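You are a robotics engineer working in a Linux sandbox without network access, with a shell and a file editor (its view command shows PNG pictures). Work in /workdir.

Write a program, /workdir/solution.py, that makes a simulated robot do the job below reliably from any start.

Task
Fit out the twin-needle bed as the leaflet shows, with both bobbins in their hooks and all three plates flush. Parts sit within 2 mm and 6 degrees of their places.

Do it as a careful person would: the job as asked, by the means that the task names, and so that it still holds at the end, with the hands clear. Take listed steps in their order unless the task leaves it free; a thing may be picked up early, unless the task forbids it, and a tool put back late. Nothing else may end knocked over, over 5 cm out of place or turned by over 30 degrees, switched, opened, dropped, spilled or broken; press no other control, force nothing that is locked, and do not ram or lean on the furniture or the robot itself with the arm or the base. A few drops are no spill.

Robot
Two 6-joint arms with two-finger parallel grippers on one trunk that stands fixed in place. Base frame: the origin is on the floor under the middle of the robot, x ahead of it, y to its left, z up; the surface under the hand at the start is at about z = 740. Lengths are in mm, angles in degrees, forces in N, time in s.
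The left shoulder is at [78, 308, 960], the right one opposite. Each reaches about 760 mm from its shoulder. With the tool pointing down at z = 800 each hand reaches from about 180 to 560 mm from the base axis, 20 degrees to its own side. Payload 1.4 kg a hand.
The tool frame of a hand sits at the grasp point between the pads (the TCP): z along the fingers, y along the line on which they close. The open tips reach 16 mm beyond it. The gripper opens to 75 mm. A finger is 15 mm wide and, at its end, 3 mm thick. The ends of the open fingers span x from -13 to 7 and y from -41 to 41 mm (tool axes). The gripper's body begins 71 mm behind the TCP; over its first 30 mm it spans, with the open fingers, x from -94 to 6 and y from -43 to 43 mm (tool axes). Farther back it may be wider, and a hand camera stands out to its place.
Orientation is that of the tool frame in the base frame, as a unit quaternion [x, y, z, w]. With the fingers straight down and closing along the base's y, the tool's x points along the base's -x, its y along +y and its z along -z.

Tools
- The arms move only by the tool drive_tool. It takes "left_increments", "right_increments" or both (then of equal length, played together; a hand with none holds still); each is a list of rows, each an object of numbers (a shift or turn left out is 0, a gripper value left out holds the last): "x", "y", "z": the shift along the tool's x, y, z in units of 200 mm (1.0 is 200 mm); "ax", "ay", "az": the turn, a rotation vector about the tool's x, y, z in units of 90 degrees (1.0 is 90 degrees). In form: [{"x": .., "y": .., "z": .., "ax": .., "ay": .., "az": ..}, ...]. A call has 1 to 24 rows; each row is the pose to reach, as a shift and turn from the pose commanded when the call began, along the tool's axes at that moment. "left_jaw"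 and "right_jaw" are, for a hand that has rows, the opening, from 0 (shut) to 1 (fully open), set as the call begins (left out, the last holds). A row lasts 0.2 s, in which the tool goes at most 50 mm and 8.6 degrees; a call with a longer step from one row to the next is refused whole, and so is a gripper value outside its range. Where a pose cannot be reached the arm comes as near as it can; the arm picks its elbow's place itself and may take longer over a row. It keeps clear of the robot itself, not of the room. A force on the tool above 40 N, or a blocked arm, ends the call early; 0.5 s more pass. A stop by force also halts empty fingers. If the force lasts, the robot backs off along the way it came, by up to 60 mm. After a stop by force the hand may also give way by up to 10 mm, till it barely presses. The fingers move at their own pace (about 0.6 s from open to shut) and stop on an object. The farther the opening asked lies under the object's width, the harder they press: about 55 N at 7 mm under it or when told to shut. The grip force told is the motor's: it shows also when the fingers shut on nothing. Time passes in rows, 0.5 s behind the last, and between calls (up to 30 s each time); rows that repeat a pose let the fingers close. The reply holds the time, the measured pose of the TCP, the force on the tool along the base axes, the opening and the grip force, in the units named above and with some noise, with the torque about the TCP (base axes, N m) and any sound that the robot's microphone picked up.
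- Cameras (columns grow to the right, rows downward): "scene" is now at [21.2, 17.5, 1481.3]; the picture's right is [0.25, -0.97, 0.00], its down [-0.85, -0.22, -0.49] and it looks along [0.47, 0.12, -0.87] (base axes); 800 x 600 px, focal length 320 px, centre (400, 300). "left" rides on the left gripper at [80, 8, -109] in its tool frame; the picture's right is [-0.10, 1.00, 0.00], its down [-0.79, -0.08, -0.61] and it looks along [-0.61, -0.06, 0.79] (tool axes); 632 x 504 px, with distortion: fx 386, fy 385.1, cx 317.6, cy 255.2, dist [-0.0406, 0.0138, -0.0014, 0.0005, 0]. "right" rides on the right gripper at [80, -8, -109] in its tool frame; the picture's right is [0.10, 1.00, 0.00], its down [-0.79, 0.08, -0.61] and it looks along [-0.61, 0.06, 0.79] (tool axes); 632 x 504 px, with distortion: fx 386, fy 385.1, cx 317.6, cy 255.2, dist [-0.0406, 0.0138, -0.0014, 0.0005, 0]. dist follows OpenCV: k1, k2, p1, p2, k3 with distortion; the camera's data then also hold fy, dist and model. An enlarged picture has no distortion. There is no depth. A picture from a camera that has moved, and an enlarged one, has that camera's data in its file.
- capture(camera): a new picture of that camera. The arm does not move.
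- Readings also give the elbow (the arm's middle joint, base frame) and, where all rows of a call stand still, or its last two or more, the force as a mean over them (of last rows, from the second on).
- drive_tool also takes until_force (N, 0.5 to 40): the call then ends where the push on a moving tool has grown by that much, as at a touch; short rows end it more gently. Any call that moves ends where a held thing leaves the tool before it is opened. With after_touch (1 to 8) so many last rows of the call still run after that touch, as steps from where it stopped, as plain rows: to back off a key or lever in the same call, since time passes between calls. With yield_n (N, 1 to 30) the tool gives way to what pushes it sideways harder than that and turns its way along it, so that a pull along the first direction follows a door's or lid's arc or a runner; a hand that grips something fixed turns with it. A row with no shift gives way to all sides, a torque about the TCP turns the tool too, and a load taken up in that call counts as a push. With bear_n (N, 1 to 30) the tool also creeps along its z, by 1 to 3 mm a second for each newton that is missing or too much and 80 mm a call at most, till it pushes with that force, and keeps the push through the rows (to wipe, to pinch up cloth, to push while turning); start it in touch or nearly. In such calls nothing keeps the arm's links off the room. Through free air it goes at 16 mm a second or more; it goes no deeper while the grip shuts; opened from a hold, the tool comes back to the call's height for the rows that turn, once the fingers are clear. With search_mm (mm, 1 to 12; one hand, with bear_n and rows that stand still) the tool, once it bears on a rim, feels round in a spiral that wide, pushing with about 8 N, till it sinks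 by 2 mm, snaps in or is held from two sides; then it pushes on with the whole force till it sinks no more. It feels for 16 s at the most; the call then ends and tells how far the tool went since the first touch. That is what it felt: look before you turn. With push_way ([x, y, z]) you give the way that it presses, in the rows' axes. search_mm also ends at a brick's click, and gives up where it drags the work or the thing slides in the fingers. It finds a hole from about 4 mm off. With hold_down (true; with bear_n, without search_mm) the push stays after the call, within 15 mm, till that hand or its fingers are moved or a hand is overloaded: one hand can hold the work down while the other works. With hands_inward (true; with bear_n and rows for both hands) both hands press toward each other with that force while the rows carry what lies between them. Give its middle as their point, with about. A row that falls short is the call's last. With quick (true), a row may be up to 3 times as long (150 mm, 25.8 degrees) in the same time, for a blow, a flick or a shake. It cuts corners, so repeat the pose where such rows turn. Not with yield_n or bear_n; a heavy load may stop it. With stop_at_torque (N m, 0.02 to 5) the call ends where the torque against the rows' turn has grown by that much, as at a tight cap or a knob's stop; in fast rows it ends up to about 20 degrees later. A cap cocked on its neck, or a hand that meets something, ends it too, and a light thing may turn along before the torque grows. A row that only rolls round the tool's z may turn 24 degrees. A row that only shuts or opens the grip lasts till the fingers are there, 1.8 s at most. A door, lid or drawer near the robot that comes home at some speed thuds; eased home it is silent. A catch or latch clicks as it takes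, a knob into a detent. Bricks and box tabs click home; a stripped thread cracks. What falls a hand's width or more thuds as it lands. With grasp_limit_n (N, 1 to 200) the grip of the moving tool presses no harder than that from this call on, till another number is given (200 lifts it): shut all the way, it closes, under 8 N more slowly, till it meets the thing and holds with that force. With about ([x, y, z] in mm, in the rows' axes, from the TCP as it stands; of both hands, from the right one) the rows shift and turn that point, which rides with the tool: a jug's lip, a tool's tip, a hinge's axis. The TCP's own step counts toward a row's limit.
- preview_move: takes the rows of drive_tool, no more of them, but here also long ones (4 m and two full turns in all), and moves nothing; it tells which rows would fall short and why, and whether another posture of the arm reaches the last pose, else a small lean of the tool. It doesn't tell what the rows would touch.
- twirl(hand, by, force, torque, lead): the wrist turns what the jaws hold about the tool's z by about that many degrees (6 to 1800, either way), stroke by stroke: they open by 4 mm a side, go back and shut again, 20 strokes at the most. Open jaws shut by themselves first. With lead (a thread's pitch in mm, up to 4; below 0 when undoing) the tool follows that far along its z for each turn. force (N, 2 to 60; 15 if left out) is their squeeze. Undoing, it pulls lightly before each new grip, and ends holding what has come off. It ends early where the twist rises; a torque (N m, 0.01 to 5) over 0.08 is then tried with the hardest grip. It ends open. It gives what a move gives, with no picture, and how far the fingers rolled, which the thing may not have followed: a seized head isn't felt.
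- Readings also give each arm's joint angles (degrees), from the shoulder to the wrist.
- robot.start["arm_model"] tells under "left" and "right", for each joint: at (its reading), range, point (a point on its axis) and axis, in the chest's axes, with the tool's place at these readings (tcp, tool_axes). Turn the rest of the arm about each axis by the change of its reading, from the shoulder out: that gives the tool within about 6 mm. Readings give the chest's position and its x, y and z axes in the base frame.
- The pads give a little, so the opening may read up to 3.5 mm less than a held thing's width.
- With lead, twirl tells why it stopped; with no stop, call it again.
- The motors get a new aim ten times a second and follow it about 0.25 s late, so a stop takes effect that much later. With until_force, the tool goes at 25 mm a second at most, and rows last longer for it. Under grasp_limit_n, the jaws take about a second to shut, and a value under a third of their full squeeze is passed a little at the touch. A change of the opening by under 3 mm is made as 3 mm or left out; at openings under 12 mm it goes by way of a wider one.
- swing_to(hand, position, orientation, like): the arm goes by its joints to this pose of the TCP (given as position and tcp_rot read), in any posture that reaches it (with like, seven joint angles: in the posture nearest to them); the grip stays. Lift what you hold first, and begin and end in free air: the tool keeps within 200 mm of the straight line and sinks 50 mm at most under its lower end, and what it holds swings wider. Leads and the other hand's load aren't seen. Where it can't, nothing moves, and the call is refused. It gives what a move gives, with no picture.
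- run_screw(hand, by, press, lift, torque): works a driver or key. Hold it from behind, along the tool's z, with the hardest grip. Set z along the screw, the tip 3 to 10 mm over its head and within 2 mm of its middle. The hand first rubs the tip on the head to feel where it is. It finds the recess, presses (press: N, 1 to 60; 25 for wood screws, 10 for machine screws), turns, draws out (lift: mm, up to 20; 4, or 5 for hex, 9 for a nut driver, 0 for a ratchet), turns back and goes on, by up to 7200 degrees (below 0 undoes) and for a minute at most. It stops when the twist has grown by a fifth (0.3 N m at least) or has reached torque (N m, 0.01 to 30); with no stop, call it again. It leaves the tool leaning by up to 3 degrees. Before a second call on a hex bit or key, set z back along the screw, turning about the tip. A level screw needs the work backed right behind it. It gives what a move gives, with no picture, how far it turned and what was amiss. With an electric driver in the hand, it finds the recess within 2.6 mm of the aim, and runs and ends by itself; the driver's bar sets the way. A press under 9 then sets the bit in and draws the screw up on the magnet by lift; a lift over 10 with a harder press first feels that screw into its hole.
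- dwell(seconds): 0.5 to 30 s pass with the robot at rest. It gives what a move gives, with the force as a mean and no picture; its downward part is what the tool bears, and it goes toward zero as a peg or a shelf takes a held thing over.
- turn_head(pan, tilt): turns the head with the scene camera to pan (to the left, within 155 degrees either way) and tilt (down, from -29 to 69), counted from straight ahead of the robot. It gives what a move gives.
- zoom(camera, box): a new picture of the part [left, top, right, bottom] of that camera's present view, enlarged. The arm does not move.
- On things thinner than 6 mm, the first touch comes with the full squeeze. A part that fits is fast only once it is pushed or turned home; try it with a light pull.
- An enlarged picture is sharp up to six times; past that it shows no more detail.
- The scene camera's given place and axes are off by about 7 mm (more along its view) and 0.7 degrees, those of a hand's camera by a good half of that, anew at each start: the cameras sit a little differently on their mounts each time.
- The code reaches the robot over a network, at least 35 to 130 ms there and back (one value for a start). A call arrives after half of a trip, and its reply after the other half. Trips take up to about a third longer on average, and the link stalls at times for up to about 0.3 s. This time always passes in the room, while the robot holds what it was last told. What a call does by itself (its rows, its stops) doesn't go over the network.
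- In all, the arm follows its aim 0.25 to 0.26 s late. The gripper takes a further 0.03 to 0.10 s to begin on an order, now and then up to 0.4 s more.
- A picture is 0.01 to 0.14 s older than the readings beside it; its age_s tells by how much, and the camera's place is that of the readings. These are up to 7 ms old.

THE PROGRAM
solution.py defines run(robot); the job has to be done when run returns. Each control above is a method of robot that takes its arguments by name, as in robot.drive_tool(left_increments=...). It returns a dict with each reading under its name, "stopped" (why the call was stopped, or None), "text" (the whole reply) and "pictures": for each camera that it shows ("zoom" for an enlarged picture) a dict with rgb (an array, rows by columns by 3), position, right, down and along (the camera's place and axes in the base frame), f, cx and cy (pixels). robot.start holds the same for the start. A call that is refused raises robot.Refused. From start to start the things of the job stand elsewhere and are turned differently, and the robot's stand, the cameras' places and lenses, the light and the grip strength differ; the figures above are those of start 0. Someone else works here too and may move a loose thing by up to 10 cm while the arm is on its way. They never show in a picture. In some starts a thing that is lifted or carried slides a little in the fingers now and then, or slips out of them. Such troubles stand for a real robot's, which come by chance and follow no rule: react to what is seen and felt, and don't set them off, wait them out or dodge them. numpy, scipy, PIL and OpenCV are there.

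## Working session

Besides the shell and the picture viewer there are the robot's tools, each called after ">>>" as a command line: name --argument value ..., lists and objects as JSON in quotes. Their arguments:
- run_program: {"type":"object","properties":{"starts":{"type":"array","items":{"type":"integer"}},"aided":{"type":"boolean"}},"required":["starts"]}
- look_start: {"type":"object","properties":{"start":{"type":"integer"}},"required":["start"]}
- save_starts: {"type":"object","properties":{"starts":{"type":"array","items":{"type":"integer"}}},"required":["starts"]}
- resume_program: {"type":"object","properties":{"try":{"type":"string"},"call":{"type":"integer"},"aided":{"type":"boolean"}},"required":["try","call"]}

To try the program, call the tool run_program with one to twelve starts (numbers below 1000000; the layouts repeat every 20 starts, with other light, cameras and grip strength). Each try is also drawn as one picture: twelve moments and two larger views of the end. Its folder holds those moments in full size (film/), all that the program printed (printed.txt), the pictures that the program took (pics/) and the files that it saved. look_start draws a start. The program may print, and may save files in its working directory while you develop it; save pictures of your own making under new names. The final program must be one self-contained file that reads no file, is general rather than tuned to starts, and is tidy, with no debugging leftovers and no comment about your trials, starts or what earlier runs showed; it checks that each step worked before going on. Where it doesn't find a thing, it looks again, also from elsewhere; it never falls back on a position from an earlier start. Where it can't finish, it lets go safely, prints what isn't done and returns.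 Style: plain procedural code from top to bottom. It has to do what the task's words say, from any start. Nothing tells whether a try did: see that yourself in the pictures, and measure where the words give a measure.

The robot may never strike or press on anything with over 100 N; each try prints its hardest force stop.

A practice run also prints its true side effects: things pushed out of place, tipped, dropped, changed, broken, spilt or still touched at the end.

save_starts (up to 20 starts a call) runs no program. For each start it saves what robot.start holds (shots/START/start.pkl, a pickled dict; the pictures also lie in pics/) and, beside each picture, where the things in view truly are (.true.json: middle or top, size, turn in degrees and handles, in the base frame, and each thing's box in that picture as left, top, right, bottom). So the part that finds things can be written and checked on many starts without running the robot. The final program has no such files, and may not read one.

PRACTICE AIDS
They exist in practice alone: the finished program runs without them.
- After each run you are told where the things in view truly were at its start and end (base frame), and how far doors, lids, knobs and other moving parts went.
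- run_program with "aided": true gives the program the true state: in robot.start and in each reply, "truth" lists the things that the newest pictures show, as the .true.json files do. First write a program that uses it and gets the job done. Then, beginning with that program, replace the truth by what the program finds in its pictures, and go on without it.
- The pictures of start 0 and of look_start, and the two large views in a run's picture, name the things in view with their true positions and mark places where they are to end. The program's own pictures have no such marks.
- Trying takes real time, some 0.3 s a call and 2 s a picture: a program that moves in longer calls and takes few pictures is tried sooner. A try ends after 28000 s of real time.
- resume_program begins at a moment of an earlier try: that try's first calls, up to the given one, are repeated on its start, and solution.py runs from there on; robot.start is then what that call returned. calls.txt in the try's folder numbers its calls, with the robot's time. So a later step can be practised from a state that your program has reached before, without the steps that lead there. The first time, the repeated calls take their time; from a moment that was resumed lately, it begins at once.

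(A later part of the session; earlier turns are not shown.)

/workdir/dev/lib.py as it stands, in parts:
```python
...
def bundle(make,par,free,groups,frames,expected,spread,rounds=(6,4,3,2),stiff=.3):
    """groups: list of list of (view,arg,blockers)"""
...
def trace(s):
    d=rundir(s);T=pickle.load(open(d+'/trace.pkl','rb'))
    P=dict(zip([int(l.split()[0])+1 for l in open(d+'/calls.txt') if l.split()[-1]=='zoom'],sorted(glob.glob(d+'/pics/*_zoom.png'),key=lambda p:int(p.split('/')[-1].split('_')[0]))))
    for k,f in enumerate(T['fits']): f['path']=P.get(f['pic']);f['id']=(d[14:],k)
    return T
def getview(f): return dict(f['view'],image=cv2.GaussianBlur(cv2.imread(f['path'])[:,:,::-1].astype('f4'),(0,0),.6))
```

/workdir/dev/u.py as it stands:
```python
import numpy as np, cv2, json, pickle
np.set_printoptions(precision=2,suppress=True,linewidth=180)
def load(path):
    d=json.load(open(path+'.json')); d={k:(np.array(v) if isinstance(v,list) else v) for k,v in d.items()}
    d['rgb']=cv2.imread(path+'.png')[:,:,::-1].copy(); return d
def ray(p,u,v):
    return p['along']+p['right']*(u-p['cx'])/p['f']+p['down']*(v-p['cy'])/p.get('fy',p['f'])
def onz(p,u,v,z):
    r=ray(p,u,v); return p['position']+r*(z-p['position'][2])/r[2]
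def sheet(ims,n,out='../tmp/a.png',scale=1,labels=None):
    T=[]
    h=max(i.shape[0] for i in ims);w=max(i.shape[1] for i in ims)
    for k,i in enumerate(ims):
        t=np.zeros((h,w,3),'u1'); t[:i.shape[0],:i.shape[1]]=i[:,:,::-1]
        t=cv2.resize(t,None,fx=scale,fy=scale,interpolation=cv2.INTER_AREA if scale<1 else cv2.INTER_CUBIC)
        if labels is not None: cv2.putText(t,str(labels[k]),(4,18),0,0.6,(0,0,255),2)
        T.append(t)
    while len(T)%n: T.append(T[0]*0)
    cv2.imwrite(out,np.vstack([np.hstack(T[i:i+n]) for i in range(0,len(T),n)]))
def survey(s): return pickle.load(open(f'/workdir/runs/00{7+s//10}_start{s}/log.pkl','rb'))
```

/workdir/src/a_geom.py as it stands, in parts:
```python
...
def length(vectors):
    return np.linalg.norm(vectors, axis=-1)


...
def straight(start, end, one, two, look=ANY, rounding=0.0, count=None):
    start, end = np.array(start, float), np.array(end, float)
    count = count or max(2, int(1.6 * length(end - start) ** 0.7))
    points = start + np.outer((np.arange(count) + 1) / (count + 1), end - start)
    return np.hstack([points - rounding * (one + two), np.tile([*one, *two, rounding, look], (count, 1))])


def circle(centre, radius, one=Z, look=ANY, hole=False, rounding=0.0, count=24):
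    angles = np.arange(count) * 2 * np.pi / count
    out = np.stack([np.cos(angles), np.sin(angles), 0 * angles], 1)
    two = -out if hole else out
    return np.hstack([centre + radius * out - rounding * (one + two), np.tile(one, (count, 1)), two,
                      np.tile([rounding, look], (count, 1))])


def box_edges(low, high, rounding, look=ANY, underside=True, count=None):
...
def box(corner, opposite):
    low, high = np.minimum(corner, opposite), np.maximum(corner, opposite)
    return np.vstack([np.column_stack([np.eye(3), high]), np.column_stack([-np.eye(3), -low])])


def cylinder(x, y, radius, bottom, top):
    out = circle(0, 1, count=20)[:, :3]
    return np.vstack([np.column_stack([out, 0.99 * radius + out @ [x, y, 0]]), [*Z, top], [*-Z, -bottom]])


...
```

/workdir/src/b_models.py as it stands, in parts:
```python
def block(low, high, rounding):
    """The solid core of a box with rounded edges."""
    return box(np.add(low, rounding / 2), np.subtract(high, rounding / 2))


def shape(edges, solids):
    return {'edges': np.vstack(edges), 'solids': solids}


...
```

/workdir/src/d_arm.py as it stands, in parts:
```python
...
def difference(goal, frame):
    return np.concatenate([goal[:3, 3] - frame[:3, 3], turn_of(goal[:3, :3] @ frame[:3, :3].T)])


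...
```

View /workdir/tmp/a.png

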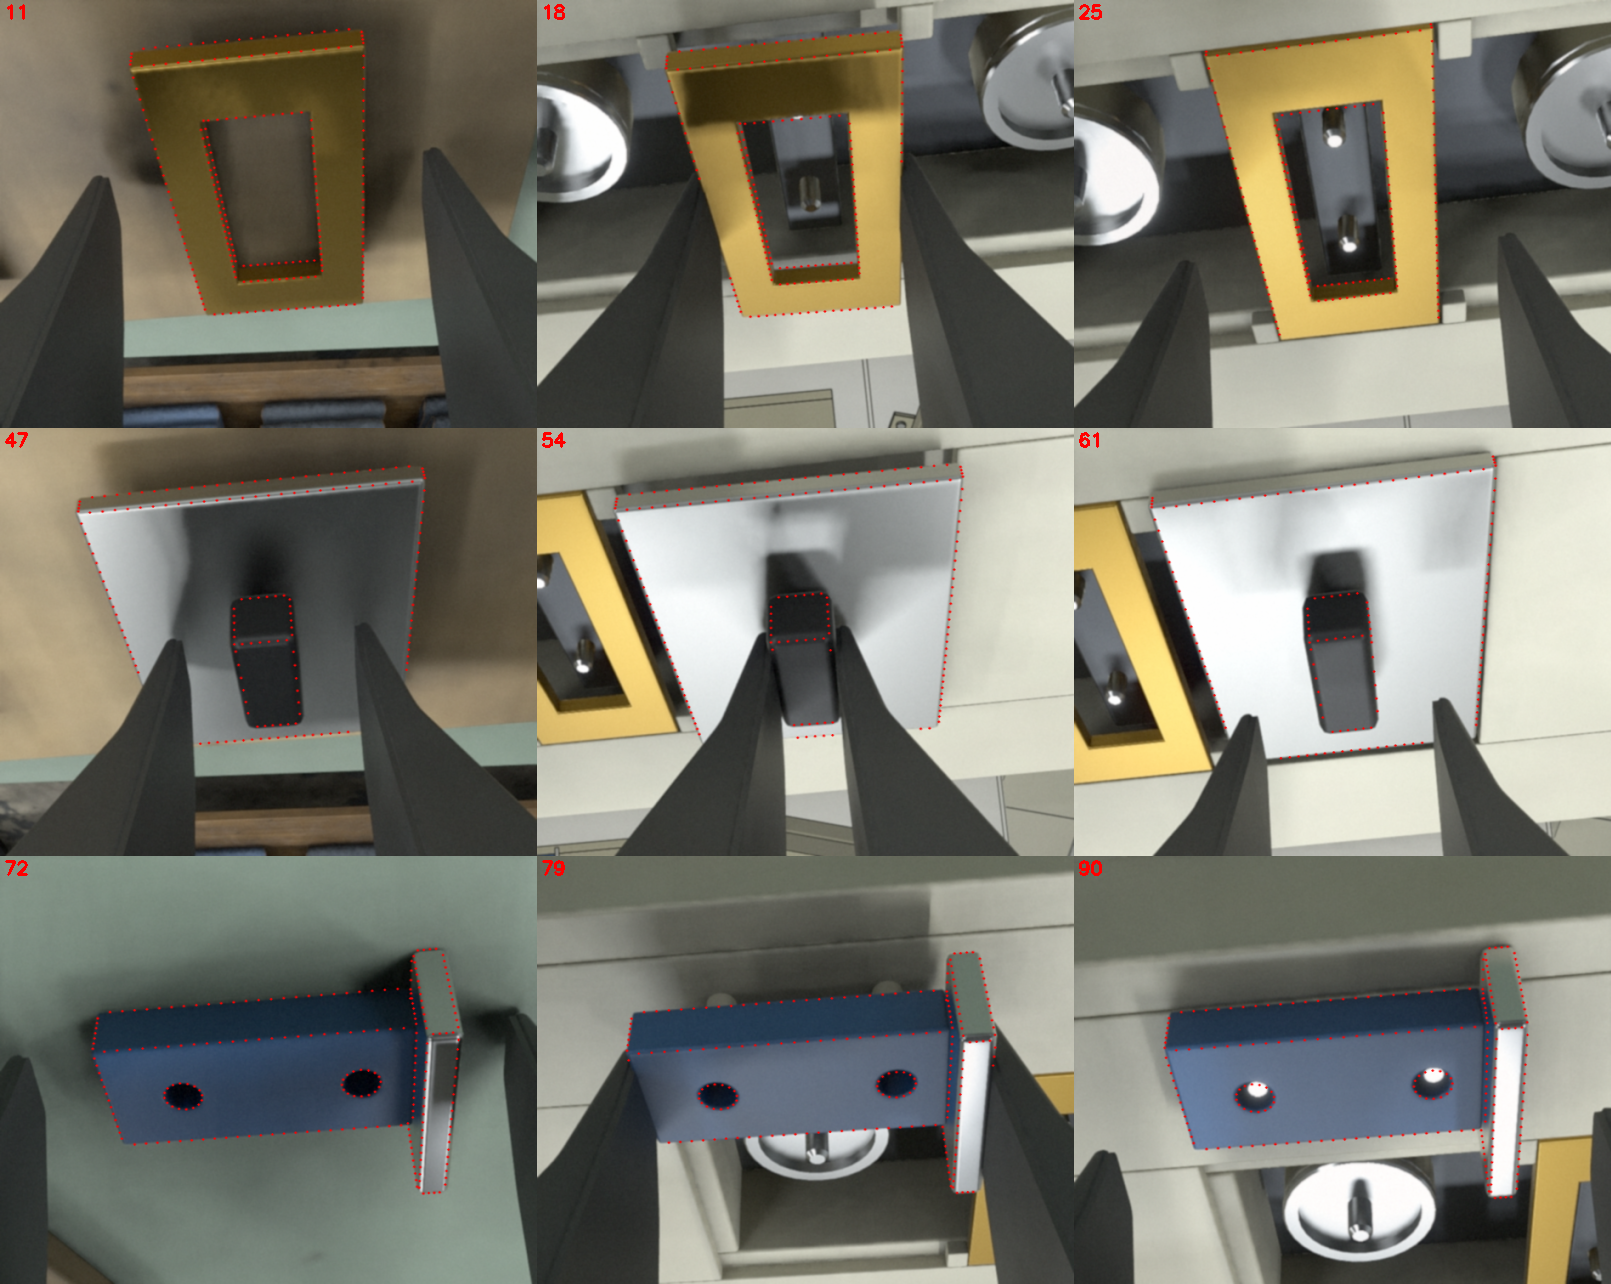

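```bash
cd /workdir/dev && cat > mk.py <<'E'
from lib import *
def plate(p,a=0):
    L,W,l,w,H=p['L'],p['W'],p['l'],p['w'],p['H']
    edges, solids = [box_edges([-L, -W, 0], [L, W, H], p['r'])], []
    for s in (1, -1):
        for height, face in ((H, Z), (0, -Z)):
            edges += [straight([-l, s * w, height], [l, s * w, height], face, -s * Y,rounding=p['q']),
                      straight([s * l, -w, height], [s * l, w, height], face, -s * X,rounding=p['q'])]
        solids += [box([.3-L, s * (w+.2), 0.2], [L-.3, s * (W-.3), H-.2]), box([s * (l+.2), .3-W, 0.2], [s * (L-.3), W-.3, H-.2])]
    return shape(edges, solids)
def cover(p,a=0):
    sheet, handle = ([-p['L'], -p['W'], 0], [p['L'], p['W'], p['H']], p['r']), ([-p['l'], -p['w'], p['b']], [p['l'], p['w'], p['T']], p['q'])
    return shape([box_edges(*sheet,count=24), box_edges(*handle, count=8)], [block(*sheet), block(*handle)])
def guide(p,a=0):
    body, fence = ([-p['L'], -p['W'], 0], [p['M'], p['W'], p['H']], p['r']), ([p['m'], -p['w'], 0], [p['l'], p['w'], p['T']], p['q'])
    holes = [circle([s * p['d'], 0, p['H']], p['h'], hole=True, count=16) for s in (1, -1)]
    return shape([box_edges(*body,count=12), box_edges(*fence,count=10)] + holes, [block(*body), block(*fence)])
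def bobbin(p,a=0):
    R,H=p['R'],p['H']
    edges = [circle([0, 0, H], R, count=64), circle([0, 0, H], p['h'], hole=True, count=16),
             circle([0, 0, H-p['t']], R, -Z, count=32), circle([0, 0, 0], R, -Z, count=48)]
    return shape(edges, [cylinder(0, 0, 12.4, 0, H), cylinder(0, 0, R, H-p['t'], H)])
E
cat > t21.py <<'E'
from mk import *
for name,mk,p,fixed,runs in [('throat plate',plate,dict(L=35.,W=17.,H=4.,l=23.,w=8.8,r=.3,q=.1),'L',(0,18)),
   ('hook cover',cover,dict(L=35.,W=28.,H=4.,l=13.8,w=5.9,r=.3,q=2.,b=4.,T=16.),'L',(18,)),
   ('edge guide',guide,dict(L=26.,W=11.,H=9.,M=22.3,m=22.3,l=26.7,w=18.,T=18.,r=.5,q=.5,d=14.,h=3.),'d',(0,18)),
   ('bobbin',bobbin,dict(R=13.,H=11.,h=3.1,t=1.),'R',('011_start18','011_start4'))]:
  F=[f for s in runs for f in trace(s)['fits'] if f['model']==name and f['support']>(.44 if name!='bobbin' else .6) and (name!='hook cover' or f['id'][1]>43)]
  fr=bundle(mk,p,[k for k in p if k!=fixed],[[(getview(f),0,f['blockers'])] for f in F],[f['seen'] for f in F],[f['seen'] for f in F],np.array([5,5,5,2,2,2]),rounds=(5,4,3,2,2,2),stiff=3)
  for f,g in zip(F,fr):
    if f['by']=='inspect': print('  ',f['id'],difference(g,f['expected']))
  print('  dist',np.array([length(g[:3,3]-f['view']['pose'][:3,3]) for f,g in zip(F,fr) if f['by']=='see_held']))
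E
python t21.py
```

```text
support 0.579 med 0.44 {'W': 17.05, 'H': 3.83, 'l': 23.94, 'w': 8.98, 'r': -0.62, 'q': -0.48}
   ('013_start0', 40) [ 2.24 -0.32 -1.71  0.25 -0.42  0.09]
   ('013_start18', 25) [ 2.18 -0.36 -2.   -0.   -0.07 -0.04]
  dist [148.29 148.81 147.6  147.68 148.06 148.21 147.87 146.79 146.19 146.35 146.41 147.19]
support 0.596 med 0.27 {'W': 27.68, 'H': 3.67, 'l': 12.56, 'w': 5.83, 'r': -0.94, 'q': 0.05, 'b': 3.59, 'T': 15.99}
   ('013_start18', 61) [-1.14 -0.31  1.64  0.46  3.02 -0.  ]
  dist [149.8  149.82 149.7  149.75 149.59 149.04]
support 0.564 med 0.43 {'L': 25.9, 'W': 10.79, 'H': 8.78, 'M': 21.75, 'm': 22.11, 'l': 26.7, 'w': 17.73, 'T': 17.76, 'r': -0.16, 'q': -0.01, 'h': 3.16}
   ('013_start0', 81) [ 0.72 -0.49 -0.19 -0.15 -0.73 -0.43]
   ('013_start18', 90) [-0.18 -0.32  0.36 -0.26  1.64 -0.62]
  dist [148.11 148.52 148.37 148.43 148.46 148.49 147.23 147.03 147.03 147.15 147.17 147.16 147.19 147.19 147.11]
support 0.721 med 0.12 {'H': 11.21, 'h': 3.14, 't': 1.05}
   ('011_start18', 19) [ 1.09  0.1  -1.18 -0.   -0.21 -0.  ]
  dist [149.27 149.5  149.25 148.96]
```

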